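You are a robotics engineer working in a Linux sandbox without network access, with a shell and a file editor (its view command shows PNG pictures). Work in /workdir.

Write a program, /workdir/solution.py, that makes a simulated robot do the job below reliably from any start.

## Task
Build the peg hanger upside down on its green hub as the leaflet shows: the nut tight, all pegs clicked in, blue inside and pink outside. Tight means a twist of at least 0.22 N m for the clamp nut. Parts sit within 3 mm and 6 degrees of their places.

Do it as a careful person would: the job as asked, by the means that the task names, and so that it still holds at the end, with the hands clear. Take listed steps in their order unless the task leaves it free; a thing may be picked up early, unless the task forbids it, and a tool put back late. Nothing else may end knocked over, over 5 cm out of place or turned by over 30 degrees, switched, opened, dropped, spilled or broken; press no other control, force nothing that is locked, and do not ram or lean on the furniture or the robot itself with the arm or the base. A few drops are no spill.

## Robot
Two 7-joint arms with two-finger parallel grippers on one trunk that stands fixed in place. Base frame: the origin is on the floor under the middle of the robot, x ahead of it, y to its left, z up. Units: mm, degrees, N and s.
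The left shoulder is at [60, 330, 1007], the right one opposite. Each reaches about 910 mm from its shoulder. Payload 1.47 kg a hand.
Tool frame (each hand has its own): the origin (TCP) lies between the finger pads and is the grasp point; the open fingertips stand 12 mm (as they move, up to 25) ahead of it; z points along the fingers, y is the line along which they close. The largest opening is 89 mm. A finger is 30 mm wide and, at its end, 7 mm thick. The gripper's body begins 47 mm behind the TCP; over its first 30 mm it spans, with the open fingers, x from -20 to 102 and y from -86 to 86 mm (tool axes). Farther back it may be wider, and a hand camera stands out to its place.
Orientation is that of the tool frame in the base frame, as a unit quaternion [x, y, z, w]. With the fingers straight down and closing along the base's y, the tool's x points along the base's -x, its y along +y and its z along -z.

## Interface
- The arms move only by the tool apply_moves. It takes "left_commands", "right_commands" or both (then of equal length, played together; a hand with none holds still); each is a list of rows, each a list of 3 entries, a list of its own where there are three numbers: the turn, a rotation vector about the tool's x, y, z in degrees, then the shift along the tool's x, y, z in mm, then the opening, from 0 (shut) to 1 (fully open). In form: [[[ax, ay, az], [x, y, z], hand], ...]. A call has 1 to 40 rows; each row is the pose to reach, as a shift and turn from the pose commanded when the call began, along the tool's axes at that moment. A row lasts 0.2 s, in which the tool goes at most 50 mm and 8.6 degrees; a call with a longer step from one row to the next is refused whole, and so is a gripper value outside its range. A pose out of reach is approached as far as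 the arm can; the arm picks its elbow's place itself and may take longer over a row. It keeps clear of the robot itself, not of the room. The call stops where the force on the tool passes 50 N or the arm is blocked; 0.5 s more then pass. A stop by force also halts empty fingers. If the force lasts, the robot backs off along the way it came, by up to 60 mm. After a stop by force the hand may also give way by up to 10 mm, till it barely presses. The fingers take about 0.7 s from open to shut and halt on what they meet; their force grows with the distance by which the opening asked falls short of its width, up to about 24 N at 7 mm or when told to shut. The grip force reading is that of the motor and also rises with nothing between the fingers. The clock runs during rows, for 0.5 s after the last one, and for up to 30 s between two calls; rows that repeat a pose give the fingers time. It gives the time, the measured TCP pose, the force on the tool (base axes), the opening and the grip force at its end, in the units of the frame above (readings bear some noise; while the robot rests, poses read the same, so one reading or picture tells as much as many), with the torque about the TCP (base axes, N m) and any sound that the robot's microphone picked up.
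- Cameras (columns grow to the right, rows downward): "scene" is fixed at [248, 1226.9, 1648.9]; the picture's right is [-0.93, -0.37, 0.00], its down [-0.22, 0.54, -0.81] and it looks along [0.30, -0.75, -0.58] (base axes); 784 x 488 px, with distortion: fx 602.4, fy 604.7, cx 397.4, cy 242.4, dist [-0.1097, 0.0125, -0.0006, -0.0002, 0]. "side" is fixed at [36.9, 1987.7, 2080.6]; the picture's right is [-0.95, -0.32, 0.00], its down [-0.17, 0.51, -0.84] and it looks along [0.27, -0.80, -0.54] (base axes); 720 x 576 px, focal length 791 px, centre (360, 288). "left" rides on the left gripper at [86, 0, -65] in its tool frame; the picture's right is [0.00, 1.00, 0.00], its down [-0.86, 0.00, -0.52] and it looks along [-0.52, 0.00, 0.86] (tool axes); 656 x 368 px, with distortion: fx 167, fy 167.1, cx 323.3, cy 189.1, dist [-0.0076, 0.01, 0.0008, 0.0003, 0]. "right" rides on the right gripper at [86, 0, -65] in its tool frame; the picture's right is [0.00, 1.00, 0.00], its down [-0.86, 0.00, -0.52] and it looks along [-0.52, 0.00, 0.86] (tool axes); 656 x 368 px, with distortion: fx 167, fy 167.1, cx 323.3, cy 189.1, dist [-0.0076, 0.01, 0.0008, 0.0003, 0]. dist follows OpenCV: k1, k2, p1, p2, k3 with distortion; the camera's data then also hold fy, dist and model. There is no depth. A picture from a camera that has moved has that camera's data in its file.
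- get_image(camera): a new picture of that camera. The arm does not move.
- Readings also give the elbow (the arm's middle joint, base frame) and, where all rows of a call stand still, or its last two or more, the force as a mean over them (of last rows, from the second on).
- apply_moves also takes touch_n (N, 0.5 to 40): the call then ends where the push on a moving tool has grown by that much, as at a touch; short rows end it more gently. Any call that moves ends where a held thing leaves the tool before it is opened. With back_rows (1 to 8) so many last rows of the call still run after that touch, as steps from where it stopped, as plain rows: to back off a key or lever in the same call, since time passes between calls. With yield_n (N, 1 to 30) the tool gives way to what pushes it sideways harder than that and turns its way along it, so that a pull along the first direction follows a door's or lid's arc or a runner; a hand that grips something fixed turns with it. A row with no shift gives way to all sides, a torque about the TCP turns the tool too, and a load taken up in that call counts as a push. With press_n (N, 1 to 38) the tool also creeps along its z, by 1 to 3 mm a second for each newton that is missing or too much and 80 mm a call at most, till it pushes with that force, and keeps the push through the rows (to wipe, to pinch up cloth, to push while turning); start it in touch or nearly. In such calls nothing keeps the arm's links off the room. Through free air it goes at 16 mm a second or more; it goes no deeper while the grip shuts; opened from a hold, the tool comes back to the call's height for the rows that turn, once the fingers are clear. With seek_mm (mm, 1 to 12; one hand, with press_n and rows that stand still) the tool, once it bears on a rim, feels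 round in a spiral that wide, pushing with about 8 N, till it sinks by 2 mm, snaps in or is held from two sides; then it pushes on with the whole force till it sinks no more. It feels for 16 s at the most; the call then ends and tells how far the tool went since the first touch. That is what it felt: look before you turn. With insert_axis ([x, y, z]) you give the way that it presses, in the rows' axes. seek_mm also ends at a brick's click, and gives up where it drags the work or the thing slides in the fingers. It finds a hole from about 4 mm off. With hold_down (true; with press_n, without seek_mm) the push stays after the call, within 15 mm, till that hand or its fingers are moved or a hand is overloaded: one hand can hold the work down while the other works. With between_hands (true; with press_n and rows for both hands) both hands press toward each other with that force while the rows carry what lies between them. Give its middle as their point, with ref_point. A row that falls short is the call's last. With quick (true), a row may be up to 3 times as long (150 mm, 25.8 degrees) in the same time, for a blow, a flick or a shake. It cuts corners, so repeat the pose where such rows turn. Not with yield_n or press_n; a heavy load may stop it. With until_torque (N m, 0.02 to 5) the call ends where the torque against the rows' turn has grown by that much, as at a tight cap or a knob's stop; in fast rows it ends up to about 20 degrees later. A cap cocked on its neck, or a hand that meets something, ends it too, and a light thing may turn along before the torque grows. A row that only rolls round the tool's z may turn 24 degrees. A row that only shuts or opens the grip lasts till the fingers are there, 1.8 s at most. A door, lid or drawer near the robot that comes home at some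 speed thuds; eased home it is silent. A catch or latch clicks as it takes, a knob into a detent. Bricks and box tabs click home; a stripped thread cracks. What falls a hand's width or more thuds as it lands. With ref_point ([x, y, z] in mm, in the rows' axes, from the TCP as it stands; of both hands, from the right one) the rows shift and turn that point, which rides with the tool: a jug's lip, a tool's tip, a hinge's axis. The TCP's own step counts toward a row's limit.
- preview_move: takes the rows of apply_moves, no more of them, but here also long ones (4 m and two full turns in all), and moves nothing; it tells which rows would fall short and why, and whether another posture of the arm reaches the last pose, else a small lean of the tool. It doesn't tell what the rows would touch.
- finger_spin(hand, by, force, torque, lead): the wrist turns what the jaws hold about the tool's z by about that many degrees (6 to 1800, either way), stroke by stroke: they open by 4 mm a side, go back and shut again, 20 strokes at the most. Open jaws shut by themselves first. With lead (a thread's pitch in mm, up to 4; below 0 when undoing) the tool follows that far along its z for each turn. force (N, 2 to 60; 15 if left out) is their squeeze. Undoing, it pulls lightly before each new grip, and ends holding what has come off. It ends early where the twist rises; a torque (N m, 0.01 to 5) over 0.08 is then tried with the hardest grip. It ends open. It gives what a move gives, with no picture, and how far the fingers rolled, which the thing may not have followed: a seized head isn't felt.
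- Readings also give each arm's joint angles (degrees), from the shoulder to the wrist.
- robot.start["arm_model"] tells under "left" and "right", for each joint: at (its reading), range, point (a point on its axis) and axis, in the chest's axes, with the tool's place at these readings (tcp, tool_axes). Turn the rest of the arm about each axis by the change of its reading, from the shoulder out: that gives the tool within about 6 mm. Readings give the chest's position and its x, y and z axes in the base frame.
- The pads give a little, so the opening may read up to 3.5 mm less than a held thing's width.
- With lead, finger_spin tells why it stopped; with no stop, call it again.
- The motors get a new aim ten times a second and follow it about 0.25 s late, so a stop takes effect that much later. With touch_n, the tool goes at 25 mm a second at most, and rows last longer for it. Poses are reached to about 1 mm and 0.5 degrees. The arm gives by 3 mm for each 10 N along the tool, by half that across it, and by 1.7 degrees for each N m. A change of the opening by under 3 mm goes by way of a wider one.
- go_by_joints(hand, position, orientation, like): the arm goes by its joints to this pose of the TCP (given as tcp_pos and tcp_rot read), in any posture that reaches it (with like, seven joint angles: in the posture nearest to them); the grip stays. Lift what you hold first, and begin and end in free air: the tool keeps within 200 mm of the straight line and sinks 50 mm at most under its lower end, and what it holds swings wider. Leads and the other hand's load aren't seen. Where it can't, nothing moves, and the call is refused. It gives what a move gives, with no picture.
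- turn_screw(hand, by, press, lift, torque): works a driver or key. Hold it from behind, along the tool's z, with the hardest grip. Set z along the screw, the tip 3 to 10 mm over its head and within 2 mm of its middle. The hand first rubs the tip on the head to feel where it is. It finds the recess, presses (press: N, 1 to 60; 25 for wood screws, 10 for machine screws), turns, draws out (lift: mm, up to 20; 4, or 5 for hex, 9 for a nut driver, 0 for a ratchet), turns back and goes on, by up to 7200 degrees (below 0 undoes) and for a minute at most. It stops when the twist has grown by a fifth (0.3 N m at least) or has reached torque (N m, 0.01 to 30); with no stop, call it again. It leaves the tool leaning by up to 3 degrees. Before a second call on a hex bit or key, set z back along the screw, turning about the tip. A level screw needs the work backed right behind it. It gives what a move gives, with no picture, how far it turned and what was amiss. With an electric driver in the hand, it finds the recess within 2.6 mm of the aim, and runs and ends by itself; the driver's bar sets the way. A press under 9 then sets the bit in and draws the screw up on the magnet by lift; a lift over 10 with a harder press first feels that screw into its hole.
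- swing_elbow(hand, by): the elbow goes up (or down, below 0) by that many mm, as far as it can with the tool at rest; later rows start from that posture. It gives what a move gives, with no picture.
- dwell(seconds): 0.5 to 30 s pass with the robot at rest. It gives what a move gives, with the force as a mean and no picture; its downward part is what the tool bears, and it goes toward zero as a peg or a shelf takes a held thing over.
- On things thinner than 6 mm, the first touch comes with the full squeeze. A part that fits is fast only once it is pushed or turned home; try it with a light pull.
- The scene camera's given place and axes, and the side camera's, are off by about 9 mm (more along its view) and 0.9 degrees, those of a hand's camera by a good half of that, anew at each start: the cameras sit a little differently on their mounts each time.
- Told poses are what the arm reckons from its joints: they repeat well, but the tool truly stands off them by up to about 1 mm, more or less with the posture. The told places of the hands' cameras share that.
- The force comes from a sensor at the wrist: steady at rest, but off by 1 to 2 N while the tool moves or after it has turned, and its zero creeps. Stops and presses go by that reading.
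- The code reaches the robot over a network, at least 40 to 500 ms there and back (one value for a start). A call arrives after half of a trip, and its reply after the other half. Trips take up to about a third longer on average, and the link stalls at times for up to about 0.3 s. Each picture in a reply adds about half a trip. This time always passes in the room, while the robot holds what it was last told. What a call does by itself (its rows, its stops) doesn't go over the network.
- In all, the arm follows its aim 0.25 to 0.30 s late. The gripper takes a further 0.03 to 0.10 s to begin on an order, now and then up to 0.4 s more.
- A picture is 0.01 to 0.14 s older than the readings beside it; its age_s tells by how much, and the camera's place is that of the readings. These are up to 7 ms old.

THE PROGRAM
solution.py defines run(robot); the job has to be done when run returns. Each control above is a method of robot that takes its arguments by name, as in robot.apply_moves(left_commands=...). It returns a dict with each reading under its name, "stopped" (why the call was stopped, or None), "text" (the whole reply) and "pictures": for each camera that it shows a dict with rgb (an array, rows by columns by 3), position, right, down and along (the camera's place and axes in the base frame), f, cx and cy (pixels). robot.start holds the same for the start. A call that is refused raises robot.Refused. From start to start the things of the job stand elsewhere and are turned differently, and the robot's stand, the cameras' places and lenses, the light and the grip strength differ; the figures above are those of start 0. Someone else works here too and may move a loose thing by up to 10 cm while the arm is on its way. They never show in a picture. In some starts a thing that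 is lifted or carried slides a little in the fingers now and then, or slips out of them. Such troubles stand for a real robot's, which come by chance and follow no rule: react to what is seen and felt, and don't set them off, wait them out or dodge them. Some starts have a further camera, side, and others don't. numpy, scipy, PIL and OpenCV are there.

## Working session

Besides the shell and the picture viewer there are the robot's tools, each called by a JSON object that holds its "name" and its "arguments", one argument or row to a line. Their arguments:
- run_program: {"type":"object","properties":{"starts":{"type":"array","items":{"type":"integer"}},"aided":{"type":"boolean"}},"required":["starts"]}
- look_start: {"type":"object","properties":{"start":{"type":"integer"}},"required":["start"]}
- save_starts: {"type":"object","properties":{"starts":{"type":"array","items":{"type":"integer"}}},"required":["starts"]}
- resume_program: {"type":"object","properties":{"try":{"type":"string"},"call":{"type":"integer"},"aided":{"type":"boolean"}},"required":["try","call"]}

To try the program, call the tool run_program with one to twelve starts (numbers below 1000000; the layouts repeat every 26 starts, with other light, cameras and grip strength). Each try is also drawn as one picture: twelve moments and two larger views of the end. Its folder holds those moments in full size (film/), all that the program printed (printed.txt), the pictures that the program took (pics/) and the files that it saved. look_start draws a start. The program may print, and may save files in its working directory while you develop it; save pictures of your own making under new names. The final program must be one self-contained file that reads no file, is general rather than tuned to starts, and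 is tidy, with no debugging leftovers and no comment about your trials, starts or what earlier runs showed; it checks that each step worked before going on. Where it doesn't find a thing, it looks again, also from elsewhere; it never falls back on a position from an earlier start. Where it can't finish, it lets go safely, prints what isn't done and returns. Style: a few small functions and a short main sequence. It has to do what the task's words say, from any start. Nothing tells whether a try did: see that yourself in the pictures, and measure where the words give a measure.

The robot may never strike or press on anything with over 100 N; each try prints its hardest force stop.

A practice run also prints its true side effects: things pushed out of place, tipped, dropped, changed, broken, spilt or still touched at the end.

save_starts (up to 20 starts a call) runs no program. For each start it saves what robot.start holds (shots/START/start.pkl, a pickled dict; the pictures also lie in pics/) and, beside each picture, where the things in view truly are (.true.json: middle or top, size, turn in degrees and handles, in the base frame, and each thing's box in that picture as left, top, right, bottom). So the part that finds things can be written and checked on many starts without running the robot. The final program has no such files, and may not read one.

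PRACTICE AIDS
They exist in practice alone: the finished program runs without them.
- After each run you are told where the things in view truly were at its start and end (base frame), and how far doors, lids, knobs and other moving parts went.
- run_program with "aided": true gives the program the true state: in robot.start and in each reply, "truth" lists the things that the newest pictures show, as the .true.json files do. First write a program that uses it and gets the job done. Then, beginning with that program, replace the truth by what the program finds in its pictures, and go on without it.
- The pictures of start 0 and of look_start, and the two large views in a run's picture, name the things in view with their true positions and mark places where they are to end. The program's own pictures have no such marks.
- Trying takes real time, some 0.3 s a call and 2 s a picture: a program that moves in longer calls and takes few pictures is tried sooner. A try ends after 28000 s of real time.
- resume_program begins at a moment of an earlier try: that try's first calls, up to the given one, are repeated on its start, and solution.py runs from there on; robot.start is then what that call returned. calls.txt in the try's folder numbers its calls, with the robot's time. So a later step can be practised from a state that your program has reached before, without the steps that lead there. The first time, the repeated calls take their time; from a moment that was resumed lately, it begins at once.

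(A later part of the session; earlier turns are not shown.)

```bash
cd /workdir; cat src/a_head.py src/b_picture.py src/c_hand.py src/d_parts.py
```

```text
"""Builds the peg hanger on its hub: five arms, the clamp nut, five blue and five pink pegs.

Poses are 4 x 4 matrices in the base frame (mm, degrees). Every place is measured with the hand
cameras; only the sizes of the kit's parts and of the gripper are given.
"""
import copy
import functools
import itertools
from collections import namedtuple

import cv2
import numpy as np
from scipy import ndimage
from scipy.optimize import least_squares, linear_sum_assignment
from scipy.spatial import KDTree
from scipy.spatial.transform import Rotation

X, Y, Z = np.eye(3)


# ---------------------------------------------------------------- poses

def shift(x=0.0, y=0.0, z=0.0):
    pose = np.eye(4)
    pose[:3, 3] = x, y, z
    return pose


def turn(axis, degrees):
    """Rotation about a unit axis; an array of angles gives a stack of poses."""
    a = np.radians(degrees)[..., None, None]
    cross = np.zeros((4, 4))
    cross[:3, :3] = np.cross(np.eye(3), axis)
    return np.eye(4) + np.sin(a) * cross + (1 - np.cos(a)) * (cross @ cross)


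def screw(numbers):
    """Pose from six numbers: a shift and a rotation vector."""
    pose = shift(*numbers[:3])
    pose[:3, :3] = cv2.Rodrigues(np.radians(numbers[3:6]))[0]
    return pose


def unscrew(pose):
    return np.r_[pose[:3, 3], Rotation.from_matrix(pose[:3, :3]).as_rotvec(degrees=True)]


def flat(x, y, z, yaw=0.0):
    return shift(x, y, z) @ turn(Z, yaw)


def inv(pose):
    return np.linalg.inv(pose)


def apply(pose, points):
    return np.asarray(points, float) @ pose[:3, :3].T + pose[:3, 3]


def place(pose):
    return pose[..., :3, 3]


def bearing(vector):
    return np.degrees(np.arctan2(vector[..., 1], vector[..., 0]))


def apart(a, b):
    return np.linalg.norm(place(a)[..., :2] - place(b)[..., :2], axis=-1)


def sine(degrees):
    return abs(np.sin(np.radians(degrees)))


def grid(*axes):
    return np.stack(np.meshgrid(*axes, indexing="ij"), -1).astype(float)


def ring(degrees):
    a = np.radians(degrees)
    return np.stack([np.cos(a), np.sin(a), 0 * a], -1)


# ---------------------------------------------------------------- pictures

TABLE_BROWN = np.array([79, 61, 48.5])
CONTRAST = {"green": (-1, 1, 0), "wood": (0.8, 0.8, -1), "white": (0, 0, 1), "blue": (-1, 0, 1), "pink": (0.6, -1.2, 0.9)}


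class Picture:
    """A white-balanced picture of a hand's camera; black stands for what it doesn't show."""

    def __init__(self, data, hand):
        axes = np.array([data["right"], data["down"], data["along"]], float).T
        self.told = shift(*data["position"])
        self.told[:3, :3] = Rotation.from_matrix(axes).as_matrix()
        self.hand, self.pose = hand, self.told @ screw(hand.mount)
        self.focal = np.array([data["f"], data.get("fy", data["f"])])
        self.centre = np.array([data["cx"], data["cy"]])
        self.lens = np.array(data.get("dist", np.zeros(5)), float)
        self.rgb = (data["rgb"] * hand.balance).astype(np.float32)
        body = gripper(round(hand.width))
        self.fingers, self.brim = apply(hand.pose, body[body[:, 2] > -46]), apply(hand.pose, (30, 0, -47))

    def distance(self, points):
        return np.linalg.norm(points - place(self.pose), axis=-1)

    def project(self, points):
        local = (points - place(self.pose)) @ self.pose[:3, :3]
        depth = np.maximum(local[..., 2], 1e-3)
        x, y = np.clip(local[..., 0] / depth, -3, 3), np.clip(local[..., 1] / depth, -3, 3)
        k1, k2, p1, p2, k3 = self.lens
        r2 = np.minimum(x * x + y * y, 6)
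        gain = 1 + r2 * (k1 + r2 * (k2 + r2 * k3))
        bent = [x * gain + 2 * p1 * x * y + p2 * (r2 + 2 * x * x),
                y * gain + 2 * p2 * x * y + p1 * (r2 + 2 * y * y)]
        return np.stack(bent, -1) * self.focal + self.centre

    def colours(self, pixels):
        rows = pixels.reshape(-1, pixels.shape[-2], 2).astype(np.float32)
        found = [cv2.remap(self.rgb, part, None, cv2.INTER_CUBIC) for part in np.array_split(rows, len(rows) // 30000 + 1)]
        return np.maximum(np.concatenate(found), 0).reshape(pixels.shape[:-1] + (3,))

    def sample(self, points):
        return self.colours(self.project(points))

    def without(self, points):
        """A copy that is black where the gripper or these points stand in the way."""
        other, mask, points = copy.copy(self), np.zeros(self.rgb.shape[:2], np.uint8), np.r_[points, self.fingers]
        mask[int(self.project(self.brim)[1]):] = 1
        pixels = self.project(points).round().astype(int)
        seen = ((pixels >= 0) & (pixels < mask.shape[::-1])).all(1)
        sizes = np.clip(600 / self.distance(points), 2, 9).round()
        for size in np.unique(sizes[seen]):
            dots = np.zeros_like(mask)
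            dots[tuple(pixels[seen & (sizes == size)].T[::-1])] = 1
            mask |= cv2.dilate(dots, round_kernel(size))
        other.rgb = self.rgb * (1 - mask[..., None])
        return other


def round_kernel(radius):
    return cv2.getStructuringElement(cv2.MORPH_ELLIPSE, (2 * int(radius) + 1,) * 2)


def ramp(value, low, high):
    return np.clip((value - low) / (high - low), 0, 1)


def share(colour, rgb):
    """How well, from 0 to 1, each pixel fits a named colour."""
    red, green, blue = np.moveaxis(np.log(rgb + 6), -1, 0)
    u, v, light = green - red, blue - green, rgb.max(-1)
    if colour == "green":
        return ramp(u, 0.1, 0.25) * ramp(v, -0.08, -0.18) * ramp(light, 25, 40)
    if colour == "blue":
        return ramp(u + v, 0.08, 0.25) * ramp(v, 0, 0.08) * ramp(u, -0.04, 0.04) * ramp(light, 20, 35)
    if colour == "pink":
        return ramp(u, -0.25, -0.4) * ramp(v, -0.06, 0.06) * ramp(light, 30, 50)
    if colour == "wood":
        return ramp(u, -0.05, -0.15) * ramp(v, -0.22, -0.32) * ramp(rgb[..., 1], 66, 82)
    if colour == "table":
        return ramp(u, -0.06, -0.12) * ramp(v, 0.04, -0.01) * ramp(rgb[..., 1], 140, 120)
    return ramp(rgb.min(-1), 60, 88) * ramp(np.hypot(u, v + 0.04), 0.22, 0.13)


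def find_edges(picture, pose, piece, reach):
    """Looks within reach mm of a convex piece's outline for the places where its colour ends.

    Gives the outline's points in the piece's frame, the pixels of the edges, the outline's normals
    in the picture, and which of the points have an edge.
    """
    corners, colour, is_hole = piece
    pixels = picture.project(apply(pose, corners))
    hull = cv2.convexHull(pixels.astype(np.float32), returnPoints=False)[:, 0]
    hull = np.r_[hull, hull[0]]
    sides = np.diff(pixels[hull], axis=0)
    run = np.r_[0, np.cumsum(np.linalg.norm(sides, axis=1) + 1e-6)]
    count = int(np.clip(run[-1] / 3, 16, 90))
    at = (np.arange(count) + 0.5) * run[-1] / count
    points = np.stack([np.interp(at, run, values) for values in corners[hull].T], 1)
    out = (sides / np.diff(run)[:, None])[np.searchsorted(run, at) - 1, ::-1] * [1, -1] * (-1 if is_hole else 1)
    pixels = picture.project(apply(pose, points))
    span = np.clip(reach * picture.focal[0] / picture.distance(apply(pose, points)), 1.2, 14)
    steps = np.arange(-span.max() - 3, span.max() + 3, 0.25)
    rgb = picture.colours(pixels[:, None] + out[:, None] * steps[:, None])
    drop = -ndimage.gaussian_filter1d(rgb @ CONTRAST["white" if is_hole else colour], 3, order=1) * 4
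    rows, best = np.arange(count), np.where(abs(steps) <= span[:, None], drop, -1e9).argmax(1)
    before, peak, after = (drop[rows, best + k] for k in (-1, 0, 1))
    offset = steps[best] + 0.125 * (before - after) / np.minimum(before - 2 * peak + after, -1e-6)
    inside, outside = rgb[rows, best - 9], rgb[rows, best + 9]
    good = (peak > 4) & (peak >= np.maximum(before, after)) & (share(colour, inside) > 0.4) & (outside.max(1) > 0.5)
    if colour != "white" and not is_hole:
        good &= (share(colour, outside) < 0.6) & (np.ptp(outside, axis=1) > 0.12 * outside.max(1))
    return points, pixels + out * offset[:, None], out, good


def fit(model, spread, reaches):
    """Fits numbers, each expected within its spread of zero, to edges.

    model(numbers) yields (picture, pose, piece). Gives the numbers and, for each piece, the share
    of its outline that lies on an edge in the end.
    """
    def misses(trial):
        return [((picture.project(apply(pose, points[good])) - pixels[good]) * out[good]).sum(1)
                for (picture, pose, _), (points, pixels, out, good) in zip(model(trial), found)]

    spread = np.array(spread, float)
    numbers = 0 * spread
    for reach in reaches:
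        found = [find_edges(*outline, reach) for outline in model(numbers)]
        numbers = numbers + spread * least_squares(
            lambda step: np.concatenate(misses(numbers + spread * step) + [0.5 * (numbers / spread + step)]),
            0 * spread, loss="soft_l1" if reach > 2 else "cauchy", f_scale=0.4, max_nfev=25).x
    return numbers, np.array([(abs(miss) < 0.8).sum() / len(edges[0]) for miss, edges in zip(misses(numbers), found)])


# ---------------------------------------------------------------- hands

CAMERA = shift(86, 0, -65) @ turn(Y, -31)
FINGERTIP = 24


class Trouble(Exception):
    """A step didn't work."""


def pointing(yaw, tilt=0.0):
    """Fingers down with the camera on the side of yaw, then tilted so that they point that way."""
    return turn(Z, yaw) @ turn(X, 180) @ turn(Y, tilt)


class Hand:
    """One arm with its gripper and its camera. grip is the tool's pose in the frame of the held part."""

    def __init__(self, robot, name):
        self.robot, self.name, self.side = robot, name, 1 if name == "left" else -1
        model, chest = robot.start["arm_model"][name], np.array(robot.start["chest position"])
        self.zero, self.limits = np.array(model["at"]), np.array(model["range"])
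        self.points = np.array(model["point"]) + chest
        self.axes = np.array(model["axis"]) / np.linalg.norm(model["axis"], axis=1, keepdims=True)
        self.zero_pose = shift(*(model["tcp"] + chest))
        self.zero_pose[:3, :3] = Rotation.from_matrix(np.transpose(model["tool_axes"])).as_matrix()
        self.shoulder = self.points[0]
        self.home = shift(*self.shoulder + [270, 190 * self.side, 50]) @ pointing(0)
        self.balance, self.mount, self.opening, self.held, self.grip = None, np.zeros(6), 89.0, None, None
        self.read(robot.start)

    def read(self, reply):
        self.pose = shift(*reply[self.name + "_tcp_pos"])
        self.pose[:3, :3] = Rotation.from_quat(reply[self.name + "_tcp_rot"]).as_matrix()
        self.width, self.joints = reply[self.name + "_grip_width"], np.array(reply[self.name + "_joint angles"])
        self.text = reply["text"]
        if self.held:
            self.held.pose = self.pose @ inv(self.grip)
            if self.width < 4:
                self.held = None
                raise Trouble("a part slipped out of the fingers")
        return reply["stopped"]

    def forward(self, joints):
        """Tool poses for rows of joint angles, with each joint's point and axis."""
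        frame, points, axes = np.tile(np.eye(4), (len(joints), 1, 1)), [], []
        for point, axis, angle in zip(self.points, self.axes, (joints - self.zero).T):
            points.append(frame[:, :3] @ np.r_[point, 1])
            axes.append(frame[:, :3, :3] @ axis)
            frame = frame @ (shift(*point) @ turn(axis, angle) @ shift(*-point))
        return frame @ self.zero_pose, np.stack(points, 1), np.stack(axes, 1)

    def solve(self, poses, like=None):
        """Joint angles for a stack of poses, with the elbow up or like given ones, and whether each is well within reach."""
        poses = np.reshape(poses, (-1, 4, 4))
        joints = np.tile([0, 30, 0, 75, 0, 60, 0.0] if like is None else like, (len(poses), 1))
        if like is None:
            joints[:, 0] = np.sign(self.axes[0, 2]) * bearing(place(poses) - 200 * poses[:, :3, 2] - self.shoulder)
            roll = inv(self.forward(joints)[0]) @ poses
            joints[:, 6] = np.sign(self.axes[0, 2]) * bearing(roll[:, :2, 0] + roll[:, 1::-1, 1] * [1, -1])
        for _ in range(16):
            tools, points, axes = self.forward(joints)
            twist = Rotation.from_matrix(poses[:, :3, :3] @ tools[:, :3, :3].transpose(0, 2, 1)).as_rotvec()
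            error = np.c_[(place(poses) - place(tools)) / 300, twist]
            slope = np.concatenate([np.cross(axes, place(tools)[:, None] - points) / 300, axes], 2)
            slope[:, 2] = 0
            step = slope @ np.linalg.solve(slope.transpose(0, 2, 1) @ slope + 1e-3 * np.eye(6), error[..., None])
            joints += np.degrees(step[..., 0]) / np.maximum(1, abs(step).max(1) / 0.45)
            joints[:, 3] = np.maximum(joints[:, 3], 33)
        if like is None:
            joints[:, 6] = (joints[:, 6] + 180) % 360 - 180
        inside = ((joints > self.limits[:, 0] + 6) & (joints < self.limits[:, 1] - 6)).all(1)
        return joints, inside & (np.linalg.norm(error, axis=1) < 0.002)

    def reaches(self, poses, rise=0):
        """Which poses of a stack are within reach, also when lifted by rise."""
        poses = np.reshape(poses, (-1, 4, 4))
        good = np.linalg.norm(place(poses) - 250 * poses[:, :3, 2] - self.shoulder, axis=1) < 790
        for height in {0, rise}:
            if good.any():
                good[good] = self.solve(shift(z=height) @ poses[good])[1]
        return good

    def raised(self, pose, height):
        """The pose lifted to a height and drawn in toward the shoulder as far as the reach asks for."""
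        inward = ring(bearing(self.shoulder - place(pose)))
        poses = np.array([shift(*inward[:2] * way, max(height - pose[2, 3], 0)) @ pose for way in range(0, 120, 4)])
        return poses[self.reaches(poses).argmax()]

    def swing(self, goal):
        """Goes by the joints, in legs so short that the robot has no other way to choose; tells why it stopped, if it did."""
        legs = np.linspace(self.joints, goal, 2 + int(abs(goal - self.joints).max() / 55))[1:]
        for joints, pose in zip(legs, self.forward(legs)[0]):
            try:
                reply = self.robot.go_by_joints(hand=self.name, position=place(pose).tolist(), like=joints.tolist(),
                                                orientation=Rotation.from_matrix(pose[:3, :3]).as_quat().tolist())
            except self.robot.Refused as refusal:
                return str(refusal)
            if self.read(reply):
                return reply["stopped"]

    def move(self, *poses, opening=None, step=30.0, rest=0, **options):
        """Goes through the poses in straight lines; tells why the call was stopped, if it was."""
        self.opening = self.opening if opening is None else opening
        rows, last = [], np.zeros(6)
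        for pose in poses or [self.pose]:
            goal = unscrew(inv(self.pose) @ pose)
            count = 1 + int(max(np.linalg.norm(goal[:3] - last[:3]) / step, np.linalg.norm(goal[3:] - last[3:]) / 7))
            rows += [[row[3:].tolist(), row[:3].tolist(), self.opening / 89]
                     for row in np.linspace(last, goal, count + 1)[1:]]
            last = goal
        rows += rows[-1:] * rest
        return self.read(self.robot.apply_moves(**{self.name + "_commands": rows}, **options))

    def press(self, force, rest=2, **options):
        """Pushes straight down, however the tool is tilted."""
        return self.move(rest=rest, press_n=force, insert_axis=(-self.pose[2, :3]).tolist(), **options)

    def body(self):
        """Points of the gripper and of what it holds, in the tool frame."""
        held = apply(inv(self.grip), SHAPES[self.held.kind]) if self.held else np.zeros((0, 3))
        return np.r_[gripper(round(self.width)), held]

    def picture(self):
        """A new picture; the first one, which shows mostly table, sets the white balance."""
        data = self.robot.get_image(camera=self.name)["pictures"][self.name]
        if self.balance is None:
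            rgb = data["rgb"].reshape(-1, 3)
            self.balance = TABLE_BROWN / np.median(rgb[rgb[:, 0] > 1.3 * rgb[:, 2] + 3], 0)
        return Picture(data, self)


# ---------------------------------------------------------------- shapes

def solid(*boxes, step=4.0):
    """Points that fill boxes, each given as x from, x to, y from, y to, z from, z to."""
    return np.concatenate([grid(*(np.linspace(low, high, 2 + int((high - low) / step))
                                  for low, high in zip(box[::2], box[1::2]))).reshape(-1, 3) for box in boxes])


def disc(radius, low, high):
    points = solid((-radius, radius, -radius, radius, low, high))
    return points[np.hypot(points[:, 0], points[:, 1]) < radius + 1]


@functools.lru_cache(None)
def gripper(opening):
    """Points of the gripper, the camera and the wrist in the tool frame."""
    h = opening / 2
    link = solid((-8, 8, 0, 38, -8, 0), step=6)
    link[:, 2] -= link[:, 1] * (0.5 + opening / 150)
    half = np.r_[solid((-15, 15, h, h + 7, 14, 24), (-15, 15, h, h + 13, -15, 14), (-15, 15, h, h + 16, -47, -15), step=6),
                 link + [0, h + 15, -16],
                 solid((-25, 32, 0, 55, -80, -46), (-38, 38, 0, 55, -170, -80), (-58, -30, 0, 19, -125, -78),
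                       (38, 110, 0, 18, -125, -88), (70, 110, 0, 18, -88, -62), (-52, 52, 0, 52, -290, -150), step=11)]
    return np.r_[half, half * [1, -1, 1]].astype(np.float32)


# An arm's origin is under its root hole, the nut's under its middle, a peg's at the tip of its stem.
SOCKETS = {"blue": 73, "pink": 131}
SHAPES = {"arm": solid((-10, 143, -9, 9, 0, 13)), "nut": np.r_[disc(36, 0, 4), disc(16, 4, 22)],
          **dict.fromkeys(SOCKETS, solid((-2, 2, -2, 2, 0, 9), (-8, 8, -6, 6, 9, 45), (-6, 6, -6, 6, 45, 81)))}
COUNTS = {"arm": 5, "nut": 1, "blue": 5, "pink": 5}
NAMES = {"hub": "hub", "arm": "hanger arm", "nut": "clamp nut", "blue": "blue peg", "pink": "pink peg"}
ARM_TOP, BOSS_TOP, STEM, RACK_HEIGHT = 12, 14, 9, 16

# The hub's origin is the middle of its upper face, with x along a spoke of the jig.
PIN_RADIUS, JIG_HEIGHT = 27.5, 73.5
SPOKES = turn(Z, np.arange(5) * 72.0)
JIG = np.concatenate([disc(46, -6, 10), disc(5, 0, 24), disc(30, -JIG_HEIGHT, -6), solid((-60, 60, -60, 60, -17, -6))] + [
    apply(spoke, solid((0, 175, -14, 14, -17, -6), (75, 175, -6, 6, -6, 0), (143, 157, -7, 7, -JIG_HEIGHT, -17)))
    for spoke in SPOKES])
SHAPES["hub"] = disc(46, 0, 0)


def block(*box):
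    return grid(box[:2], box[2:4], box[4:]).reshape(-1, 3)


def circles(radius, *heights, x=0.0):
    return np.concatenate([radius * ring(np.arange(0, 360, 6)) + [x, 0, z] for z in heights])


# Convex pieces whose outlines show in a picture: their corners, their colour, and whether they are holes.
PIECES = {"hub": [(circles(46, -4.3, 0), "green", False)] +
                 [(apply(spoke, block(80, 175, -14, 14, -17, -6.3)), "wood", False) for spoke in SPOKES],
          "arm": [(block(-10, 143, -9, 9, ARM_TOP, ARM_TOP), "white", False), (circles(4.35, ARM_TOP), "white", True)] +
                 [(circles(3.2, BOSS_TOP, x=x), "white", True) for x in SOCKETS.values()],
          "nut": [(circles(36, 0, 4), "green", False), (circles(3.5, 22), "green", True)],
          "socket": [(circles(3.2, STEM), "white", True)]}
PIECES.update({colour: [(np.r_[circles(6.7, STEM, 12), block(-8.5, 8.5, -6, 6, 23, 23), block(-3.5, 3.5, -6, 6, 80.3, 80.3)], colour, False)]
               for colour in SOCKETS})


class Part:
    def __init__(self, kind, pose):
        self.kind, self.name, self.pose, self.mounted = kind, NAMES[kind], pose, False

    def points(self):
        return apply(self.pose, SHAPES[self.kind])


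class Heights:
    """A map of how high things stand over the table, with a margin round them."""

    def __init__(self, points, table):
        self.map = np.full((700, 900), table, np.float32)
        np.maximum.at(self.map, self.cells(points), points[:, 2])
        self.map = cv2.dilate(self.map, cv2.getStructuringElement(cv2.MORPH_ELLIPSE, (5, 5)))

    def cells(self, points):
        return (np.clip(points[..., 0] / 2 + 0.5, 0, 699).astype(int),
                np.clip(points[..., 1] / 2 + 450.5, 0, 899).astype(int))

    def room(self, poses, points):
        """The least height of the points over the map, at any of the poses."""
        poses = np.reshape(poses, (-1, 4, 4))
        moved = points @ poses[:, :3, :3].transpose(0, 2, 1) + place(poses)[:, None]
        return (moved[..., 2] - self.map[self.cells(moved)]).min()
```

```bash
cd /workdir; cat src/e_see.py src/f_bench.py src/g_plan.py
```

```text
# ---------------------------------------------------------------- finding things

def plane(middle, half, z, cell=2.0):
    """A level grid of points round a middle, half mm to each side."""
    half = np.broadcast_to(half, 2)
    return grid(*(np.arange(m - h, m + h, cell) for m, h in zip(middle, half)), [z])[:, :, 0]


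def from_above(pictures, points, colour):
    """At each point, from -1 where the pictures show the table there to 1 where they show the colour."""
    total, weights = 0, 1e-12
    for picture in pictures:
        rgb = picture.sample(points)
        miss = share("table", rgb)
        hit, weight = share(colour, rgb) * (1 - miss), picture.distance(points) ** -2
        total, weights = total + weight * (hit - miss), weights + weight * np.maximum(hit + miss, 0.3 * (rgb.max(-1) > 1))
    return (total / weights).astype(np.float32)


def peaks(scores, least, spacing):
    """The cells of a map's local maxima, the best first."""
    scores = ndimage.gaussian_filter(scores.astype(float), 0.7)
    cells, found = np.argwhere((scores == ndimage.maximum_filter(scores, spacing)) & (scores > least)), []
    for cell in sorted(map(tuple, cells), key=lambda cell: -scores[cell]):
        if all(abs(np.subtract(cell, other)).max() > spacing / 2 for other in found):
            found.append(cell)
    return found


def match(image, inside, around):
    return cv2.filter2D(image, -1, inside / inside.sum() - around / around.sum(), borderType=cv2.BORDER_CONSTANT)


def find_hub(pictures):
    """The hub roughly: a green disc in a wooden surround at the same place in all pictures."""
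    radius, best = np.linalg.norm(plane((0, 0), 66, 0, 4), axis=-1), (0, None)
    for z in range(600, 950, 10):
        points = plane((600, 0), (350, 500), z, 4)
        rgb = np.array([picture.sample(points) for picture in pictures])
        image = (share("green", rgb) - share("wood", rgb)).mean(0).astype(np.float32)
        scores = match(image, radius < 44, (radius > 48) & (radius < 60))
        best = max(best, (scores.max(), tuple(points.reshape(-1, 3)[scores.argmax()])))
    if best[0] < 0.7:
        return None
    hubs = flat(*best[1]) @ turn(Z, np.arange(-36, 36.0))
    rails = np.concatenate([apply(spoke, solid((85, 165, -10, 10, -4, -4))) for spoke in SPOKES])
    return max(hubs, key=lambda hub: sum(share("wood", p.sample(apply(hub, rails))).sum() for p in pictures))


def calibrate(hand, pictures, hub):
    """Finds the hub and the camera's error on its mount together, from views of the hub all round."""
    def model(numbers):
        for picture in pictures:
            picture.pose = picture.told @ screw(numbers[:6])
            yield from ((picture, hub @ flat(*numbers[6:]), piece) for piece in PIECES["hub"])

    numbers, met = fit(model, [6, 6, 6, 0.6, 0.6, 0.6, 10, 10, 10, 3], (12, 6, 3, 1.5))
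    hand.mount = numbers[:6]
    return hub @ flat(*numbers[6:]), met.mean()


def find_tall(pictures, hub):
    """Points on top of big pale things beyond the hub, such as the leaflet, which leans back from its foot."""
    pictures = [picture.without(apply(hub, JIG)) for picture in pictures]
    points = plane(place(hub)[:2] + [350, 0], (250, 800), hub[2, 3] - JIG_HEIGHT, 4)
    image = from_above(pictures, points, "white")
    nearest_seen = ndimage.distance_transform_edt(image == 0, return_distances=False, return_indices=True)
    pale = ndimage.binary_opening(image[tuple(nearest_seen)] > 0.1, np.ones((7, 7)))
    pale = np.maximum.accumulate(ndimage.binary_propagation(ndimage.binary_erosion(pale, np.ones((13, 13))), mask=pale))
    points[..., 2] += np.minimum(4 + 2.2 * 4 * pale.cumsum(0), 280)
    return points[pale]


def measure(pictures, pose, kind, spread, about=None):
    """Fits a thing's pose to its outlines, and tells what share of each was met at best.

    spread holds how far off the pose may be along and about the axes of its own frame, or of the frame about.
    """
    free, about = np.flatnonzero(spread), pose if about is None else about
    moved = lambda numbers: about @ screw(numbers @ np.eye(6)[free]) @ inv(about) @ pose
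    numbers, met = fit(lambda numbers: ((picture, moved(numbers), piece) for picture in pictures for piece in PIECES[kind]),
                       np.array(spread)[free], (5, 2.5, 1.2))
    return moved(numbers), met.reshape(len(pictures), -1).max(0)


def is_there(met):
    """Whether enough of a part's outline, and of a hole if it has any, was met."""
    return met[0] > 0.2 and met[int(len(met) > 1):].max() > 0.3


def best_fit(pictures, poses, kind, spread, about=None):
    """Measures from each of several first guesses in the nearest pictures and keeps the best."""
    near = sorted(pictures, key=lambda picture: picture.distance(place(poses[0])))[:4]
    return max((measure(near, pose, kind, spread, about) for pose in poses), key=lambda result: result[1].sum())


def find_arms(pictures, points):
    image, offsets = from_above(pictures, points + ARM_TOP * Z, "white"), plane((1, 1), 91, 0)
    yaws, scores, found = np.arange(0, 180, 4), [], []
    for yaw in yaws:
        along, across, _ = np.moveaxis(abs(offsets @ turn(Z, yaw)[:3, :3]), -1, 0)
        scores.append(match(image, (along < 76) & (across < 8), (along < 88) & (across < 24) & ((along > 79) | (across > 16))))
    for cell in peaks(np.max(scores, 0), 1.15, 13):
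        middle = flat(*points[cell], yaws[np.argmax([score[cell] for score in scores])])
        if all(abs(apply(inv(arm), place(middle))[1]) > 12 or apart(arm @ shift(66.5), middle) > 110 for arm in found):
            pose, met = best_fit(pictures, middle @ turn(Z, [0, 180]) @ shift(-66.5), "arm", (5, 3, 0, 0, 0, 3))
            if met[0] > 0.3 and is_there(met):
                found.append(pose)
    return found


def find_nuts(pictures, points):
    radius = np.linalg.norm(plane((1, 1), 57, 0), axis=-1)
    scores = match(from_above(pictures, points + 4 * Z, "green"), radius < 35, (radius > 40) & (radius < 52))
    fits = [measure(pictures, shift(*points[cell]), "nut", (5, 5, 0, 0, 0, 0)) for cell in peaks(scores, 1.2, 35)]
    return [pose for pose, met in fits if met[0] > 0.3]


def find_pegs(pictures, points, colour):
    """Pegs that stand in the rack: their colour fills the same upright line in all pictures."""
    points = points[::2, ::2] + [0, 0, RACK_HEIGHT - STEM]
    scores = np.mean([from_above(pictures, points + z * Z, colour) for z in (25, 42, 58, 75)], 0)
    fits = [best_fit(pictures, shift(*points[cell]) @ turn(Z, [0, 60, 120]), colour, (3, 3, 0, 0, 0, 20))
            for cell in peaks(scores, 0.6, 9)]
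    return [pose for pose, met in fits if met[0] > 0.4]


def find_parts(pictures, points, kind):
    if kind in SOCKETS:
        return find_pegs(pictures, points, kind)
    return find_arms(pictures, points) if kind == "arm" else find_nuts(pictures, points)


def find_table(pictures, points):
    """The outline of the table's top."""
    bare = ndimage.binary_opening(from_above(pictures, points, "white") < -0.6, iterations=12)
    return cv2.convexHull(points[bare][:, :2].astype(np.float32))


# ---------------------------------------------------------------- the bench

# Views: the yaw, distance and lean of the camera; for the loose parts, first the place beside the hub.
HUB_VIEWS = [(0, 260, 25), (-140, 190, 0), (-70, 170, 0), (0, 160, 35), (70, 170, 0), (100, 200, 30), (140, 190, 0)]
CHECK_VIEWS = [[(-80, 210, 10), (0, 230, 0), (80, 210, 10)], [(140, 260, 0), (40, 240, 30), (-40, 240, 30), (-140, 260, 0)]]
TABLE_VIEWS = [[(-30, 150, 0, 300, 10), (-30, 330, 80, 270, 20), (-30, 330, 0, 340, 0), (-30, 330, -80, 270, 20)],
               [(130, 150, 0, 260, 10), (100, 450, 0, 280, 10), (-130, 480, 120, 280, 0), (-130, 120, -120, 260, 0),
                (-50, 60, -60, 260, 35), (0, 80, 0, 280, 40)]]


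class Bench:
    """What is known of the things on the table, and the hands' ways over them."""

    def __init__(self, robot):
        self.hands = [Hand(robot, "left"), Hand(robot, "right")]
        self.hub, self.table, self.outline = None, 0.0, None
        self.fixed, self.parts, self.holes = np.zeros((0, 3)), [], []

    def loose(self, kind):
        return [part for part in self.parts if part.kind == kind and not part.mounted]

    def from_edge(self, point):
        return cv2.pointPolygonTest(self.outline, point[:2].tolist(), True)

    def points(self, *skipped):
        return np.concatenate([self.fixed] + [part.points() for part in self.parts if part not in skipped])

    def heights(self, *skipped, under=1e4):
        points = self.points(*skipped)
        return Heights(points[points[:, 2] < self.table + under], self.table)

    def swing(self, hand, goal):
        """Swings a hand to a pose or over it, rising first as far as the way there needs."""
        tops = self.heights(hand.held)
        for height in min(hand.pose[2, 3], goal[2, 3]) + np.arange(0, 400, 15):
            start = hand.raised(hand.pose, height)
            way = np.linspace(hand.solve(start, hand.joints)[0][0], hand.solve(hand.raised(goal, height))[0][0], 50)
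            if tops.room(hand.forward(way)[0], hand.body()) > 18:
                break
        else:
            raise Trouble("there is no free way for the hand")
        if np.linalg.norm(place(start) - place(hand.pose)) > 3:
            hand.move(start)
        if hand.swing(way[-1]):
            raise Trouble("the hand didn't get through")

    def park(self, *hands):
        for hand in hands:
            if apart(hand.pose, hand.home) > 20:
                self.swing(hand, hand.home)

    def travel(self, hand, *poses, opening=None):
        """Takes a hand through poses in free air, with the other one out of the way."""
        self.park(*(other for other in self.hands if other is not hand))
        self.swing(hand, poses[0])
        if opening or np.linalg.norm(place(poses[-1]) - place(hand.pose)) > 4:
            hand.move(*poses, opening=opening, step=20)

    def view(self, hand, target, yaw, distance, lean):
        """A picture of a point; the camera leans and backs off as much more as reach and room ask for."""
        tops, away = self.heights(hand.held), flat(*target, bearing(target - hand.shoulder))
        for more, back in sorted(itertools.product(range(-20, 50, 5), range(0, 150, 30)), key=lambda way: abs(way[0]) + way[1]):
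            pose = away @ turn(Y, -more) @ pointing(yaw, lean) @ shift(z=-distance - back) @ inv(CAMERA)
            if hand.reaches(pose)[0] and tops.room(pose, hand.body()) > 30:
                self.travel(hand, pose)
                break
        return hand.picture()

    def hide(self, picture, part):
        """The picture without what stands between the camera and a part."""
        own, others = part.points(), self.points(part)[len(self.fixed) if part is self.hub else 0:]
        others = others[others[:, 2] > own[:, 2].min() + 11]
        nearest = KDTree(picture.project(own)).query(picture.project(others))[1]
        return picture.without(others[picture.distance(others) < picture.distance(own)[nearest]])

    def find_hub(self):
        """Finds the hub, the table's height and the leaflet, and calibrates both cameras on the hub."""
        self.park(*self.hands)
        for x, z in ((520, 90), (420, 130)):
            overview = []
            for hand, y in itertools.product(self.hands, (-280, 0)):
                self.travel(hand, shift(*hand.shoulder + [x, y * hand.side, z]) @ pointing(0) @ inv(CAMERA))
                overview.append(hand.picture())
            rough = find_hub(overview)
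            if rough is not None:
                break
        else:
            raise Trouble("the hub isn't to be seen")
        self.set_hub(rough, overview)
        pictures = {hand: [picture for picture in overview if picture.hand is hand] +
                    [self.view(hand, place(rough), *view) for view in HUB_VIEWS] for hand in self.hands[::-1]}
        (first, first_met), (second, second_met) = (calibrate(hand, views, rough) for hand, views in pictures.items())
        if min(first_met, second_met) < 0.2:
            raise Trouble("the views of the hub don't agree")
        self.set_hub(first @ screw(unscrew(inv(first) @ second) / 2), overview)
        return [picture for views in pictures.values() for picture in views[:4] + views[-1:]]

    def set_hub(self, pose, overview):
        self.hub, self.table = Part("hub", pose), pose[2, 3] - JIG_HEIGHT
        self.tall = find_tall(overview, pose)
        self.fixed = np.r_[apply(pose, JIG), self.tall]

    def survey(self, pictures=()):
        """Finds all loose parts anew; while some are missing, it looks again from elsewhere."""
        mounted, pictures = [part for part in self.parts if part.mounted], list(pictures)
        hidden = np.concatenate([apply(self.hub.pose, JIG)] + [part.points() for part in mounted])
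        points, leaflet = plane(place(self.hub.pose)[:2] + [50, 50], (330, 720), self.table), Heights(self.tall, self.table)
        for views in TABLE_VIEWS:
            for hand in sorted(self.hands, key=lambda hand: -apart(hand.pose, hand.home)):
                pictures += [self.view(hand, place(self.hub.pose) + [x, y * hand.side, -JIG_HEIGHT], yaw * hand.side, *view)
                             for x, y, yaw, *view in views]
            clear = [picture.without(hidden) for picture in pictures]
            self.outline = find_table(clear, points) if self.outline is None else self.outline
            found = [Part(kind, pose) for kind in COUNTS for pose in find_parts(clear, points, kind)]
            self.parts = mounted + [part for part in found if self.from_edge(part.points().mean(0)) > 0
                                    and leaflet.room(np.eye(4), part.points().mean(0, keepdims=True)) > -25]
            if all(sum(part.kind == kind for part in self.parts) >= count for kind, count in COUNTS.items()):
                break
        for part in self.parts:
            if part.kind in SOCKETS and not part.mounted and all(apart(part.pose, hole) > 10 for hole in self.holes):
                self.holes.append(part.pose)
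                self.fixed = np.r_[self.fixed, solid((-32, 32, -32, 32, 0, RACK_HEIGHT)) + [*place(part.pose)[:2], self.table]]


# ---------------------------------------------------------------- planning

class Kind:
    """How a kind of part is held.

    A grip is a cost and a frame on the part that lies back mm ahead of the TCP. A slant is a cost, a swivel,
    a roll and an opening: the hand comes down turned by so much, and the closing fingers turn the part into
    the grip. The hand takes a last look from hover mm over a pick, and goes straight for clear mm over a goal.
    """

    def __init__(self, grips, slants, back, width, hover, clear, spread):
        self.costs, self.frames = (np.array(column) for column in zip(*sorted(grips, key=lambda grip: grip[0])))
        self.grips, self.slants, self.back = self.frames @ shift(z=-back), sorted(slants), back
        self.width, self.opening, self.hover, self.clear, self.spread = width, self.slants[0][3], hover, clear, spread

    def picks(self, pose, swivel, roll, opening):
        frames = pose @ self.frames
        frames[:, :3, :3] = turn(Z, swivel)[:3, :3] @ frames[:, :3, :3]
        return shift(z=(opening / 2 + 4) * sine(roll)) @ frames @ turn(X, roll) @ shift(z=-self.back)


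def both_ways(*angles):
    return sorted({sign * angle for angle in angles for sign in (1, -1)})


KINDS = {
    "arm": Kind([(abs(x - 52) / 20 + max(x - 102, 0) / 4 + abs(tilt) / 8 + 2 * (side == 0), shift(x, 0, 2.5 + 15 * sine(tilt)) @ pointing(side, tilt))
                 for x in range(2, 143, 10) for side in (0, 180) for tilt in both_ways(0, 12, 24, 36) + [48, 58]],
                [(abs(swivel) / 4 + abs(roll) / 2, swivel, roll, {0: 28, 15: 36, 30: 48, 45: 64}[abs(swivel)])
                 for swivel in both_ways(0, 15, 30, 45) for roll in both_ways(0, 5, 10)],
                back=FINGERTIP, width=18, hover=28, clear=25, spread=(4, 3, 0, 0, 0, 2)),
    "nut": Kind([(tilt / 4, shift(z=6.5 + 15 * sine(tilt)) @ pointing(0, tilt)) for tilt in range(0, 51, 10)],
                [(abs(swivel) / 90, swivel, 0, 46) for swivel in range(-180, 180, 15)],
                back=FINGERTIP, width=33, hover=32, clear=17, spread=(4, 4, 0, 0, 0, 0)),
    **dict.fromkeys(SOCKETS, Kind(
        [(abs(z - 54) / 5 + abs(tilt) / 8, shift(z=z) @ pointing(side, tilt))
         for z in (47, 54, 62, 72) for side in (0, 180) for tilt in both_ways(0, 8, 16, 24, 32) + [40, 48]],
        [(abs(swivel) / 4, swivel, 0, 26 + abs(swivel) // 5) for swivel in both_ways(0, 15, 30)],
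        back=0, width=12, hover=60, clear=55, spread=(0.25, 1, 0, 0, 0, 0)))}
RISE = 80
EXITS = [(np.zeros(2), 0)] + [(way * ring(heading)[:2], yaw) for yaw in (0, 25, -25, 50, -50)
                              for way in range(20, 121, 20) for heading in range(0, 360, 30)]

# A goal is a place on a host part: its pose in the host's frame, and the (cost, yaw) turns that it allows.
Goal = namedtuple("Goal", "host offset turns")
Pick = namedtuple("Pick", "cost hand part grip opening route")


def way_out(hand, part, pick, grip, body, tops, floor):
    """The hand's route from a pick to free air; a part that lies under the jig is drawn out sideways."""
    shape, lifted, tip = SHAPES[part.kind][::3], shift(z=15) @ pick, shift(*apply(pick, FINGERTIP * Z))
    for way, yaw in EXITS:
        out = shift(*way) @ tip @ turn(Z, yaw) @ inv(tip) @ lifted
        if tops.room(out @ inv(grip), shape) > 0:
            line = np.array([lifted @ screw(step) for step in np.linspace(0, unscrew(inv(lifted) @ out), 14)])
            if not way.any() or (floor.room(line[3:] @ inv(grip), shape) > 0 and all(tops.room(pose, body) > 1.5 for pose in line[::-1])
                                 and hand.reaches(line, RISE - 15).all()):
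                return np.array([pick, lifted, out, shift(z=RISE - 15) @ out])


def pick_options(bench, part, skipped=None):
    """The cheapest way to take a part up, for each hand and grip that has one."""
    kind, tops, floor, found = KINDS[part.kind], bench.heights(part, skipped), bench.heights(part, skipped, under=45), {}
    for hand, (cost, swivel, roll, opening) in itertools.product(bench.hands, kind.slants):
        todo = np.array([i for i in range(len(kind.grips)) if (hand, i) not in found], int)
        if len(kind.grips) - len(todo) > 40:
            continue
        picks = kind.picks(part.pose, swivel, roll, opening)
        for i in todo[hand.reaches(picks[todo], RISE)]:
            if tops.room(picks[i], gripper(opening)) < 1:
                continue
            if swivel and part.kind == "arm":
                pivot = shift(*place(part.pose @ kind.frames[i]))
                if floor.room(pivot @ turn(Z, np.linspace(0, swivel, 7)) @ inv(pivot) @ part.pose, SHAPES["arm"]) < -1:
                    continue
            route = way_out(hand, part, picks[i], kind.grips[i], gripper(opening), tops, floor)
            if route is not None:
                found[hand, i] = Pick(cost + kind.costs[i], hand, part, kind.grips[i], opening, route)
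    return found


def place_options(bench, name, goal, skipped=None):
    """The cheapest turn of a goal, as (cost, offset), for each hand and grip that can put a part there."""
    kind, tops, found = KINDS[name], bench.heights(skipped), {}
    usable = np.arange(1 if name == "nut" else len(kind.grips))
    for hand, (cost, yaw) in itertools.product(bench.hands, sorted(goal.turns)):
        todo = np.array([i for i in usable if (hand, i) not in found], int)
        tools = goal.host.pose @ goal.offset @ turn(Z, yaw) @ kind.grips
        for i in todo[hand.reaches(tools[todo], kind.clear)]:
            if tops.room(tools[i], gripper(kind.opening)) > -2:
                found[hand, i] = cost, goal.offset @ turn(Z, yaw)
    return found


def direct(picks, places):
    """The cheapest (cost, pick, offset) that takes a part to a goal in one go; offset is None if there is none."""
    ways = [(pick.cost + places[key][0], pick, places[key][1]) if key in places else (pick.cost + 40, pick, None)
            for key, pick in picks.items()]
    return min(ways, key=lambda way: way[0], default=(1000, None, None))


def next_move(bench, name, goals):
    """Shares the goals out among the loose parts, and gives the pick, the goal and the offset to begin with."""
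    parts = bench.loose(name)
    places = [place_options(bench, name, goal) for goal in goals]
    ways = [[direct(picks, options) for options in places] for picks in (pick_options(bench, part) for part in parts)]
    costs = np.reshape([[way[0] for way in row] for row in ways], (len(parts), len(goals)))
    pairs = [(i, j) for i, j in zip(*linear_sum_assignment(costs ** 1.5)) if ways[i][j][1]]
    if not pairs:
        raise Trouble(f"no {NAMES[name]} is found within reach")
    i, j = min(pairs, key=lambda pair: apart(parts[pair[0]].pose @ shift(66.5), bench.hub.pose) if name == "arm" else -costs[pair])
    return ways[i][j][1], goals[j], ways[i][j][2]


def resting_places(bench, hand):
    """Stacks of poses at which the held part could rest: empty holes of the rack for a peg, else the table."""
    if hand.held.kind in SOCKETS:
        return [hole @ turn(Z, both_ways(0, 30, 150) + [180]) for hole in bench.holes
                if all(apart(hole, part.pose) > 10 for part in bench.parts if part is not hand.held)]
    along = SHAPES[hand.held.kind][:, 0]
    spots = [point for point in plane(place(bench.hub.pose)[:2], (200, 500), bench.table, 40).reshape(-1, 3)
             if bench.from_edge(point) > np.ptp(along) / 2 + 30]
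    return [shift(*point) @ turn(Z, np.arange(0, 360, 20)) @ shift(-along.mean())
            for point in sorted(spots, key=lambda point: point[0] + 0.5 * abs(point[1] - hand.pose[1, 3] / 2))]


def free_spot(bench, hand, goals):
    """A pose at which the held part can be put down, and best be taken on to one of the goals."""
    part, tops = hand.held, bench.heights(hand.held)
    margin, lift = (0, STEM + 1) if part.kind in SOCKETS else (20, 1)
    around = np.array([shift(*margin * ring(heading)[:2], lift) for heading in range(0, 360, 60)])
    places, found = [place_options(bench, part.kind, goal, part) for goal in goals], []
    for poses in resting_places(bench, hand):
        for pose in poses[hand.reaches(poses @ hand.grip, RISE)]:
            if (tops.room(around @ pose, SHAPES[part.kind]) > 0
                    and tops.room(shift(z=1 - lift) @ around @ pose @ hand.grip, gripper(KINDS[part.kind].opening)) > 0):
                picks = pick_options(bench, Part(part.kind, pose), part)
                found.append((min((direct(picks, options)[0] for options in places), default=0), pose))
                break
        if found and (found[-1][0] < 5 or len(found) > 20):
            break
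    return min(found, key=lambda way: way[0], default=(0, None))[1]
```

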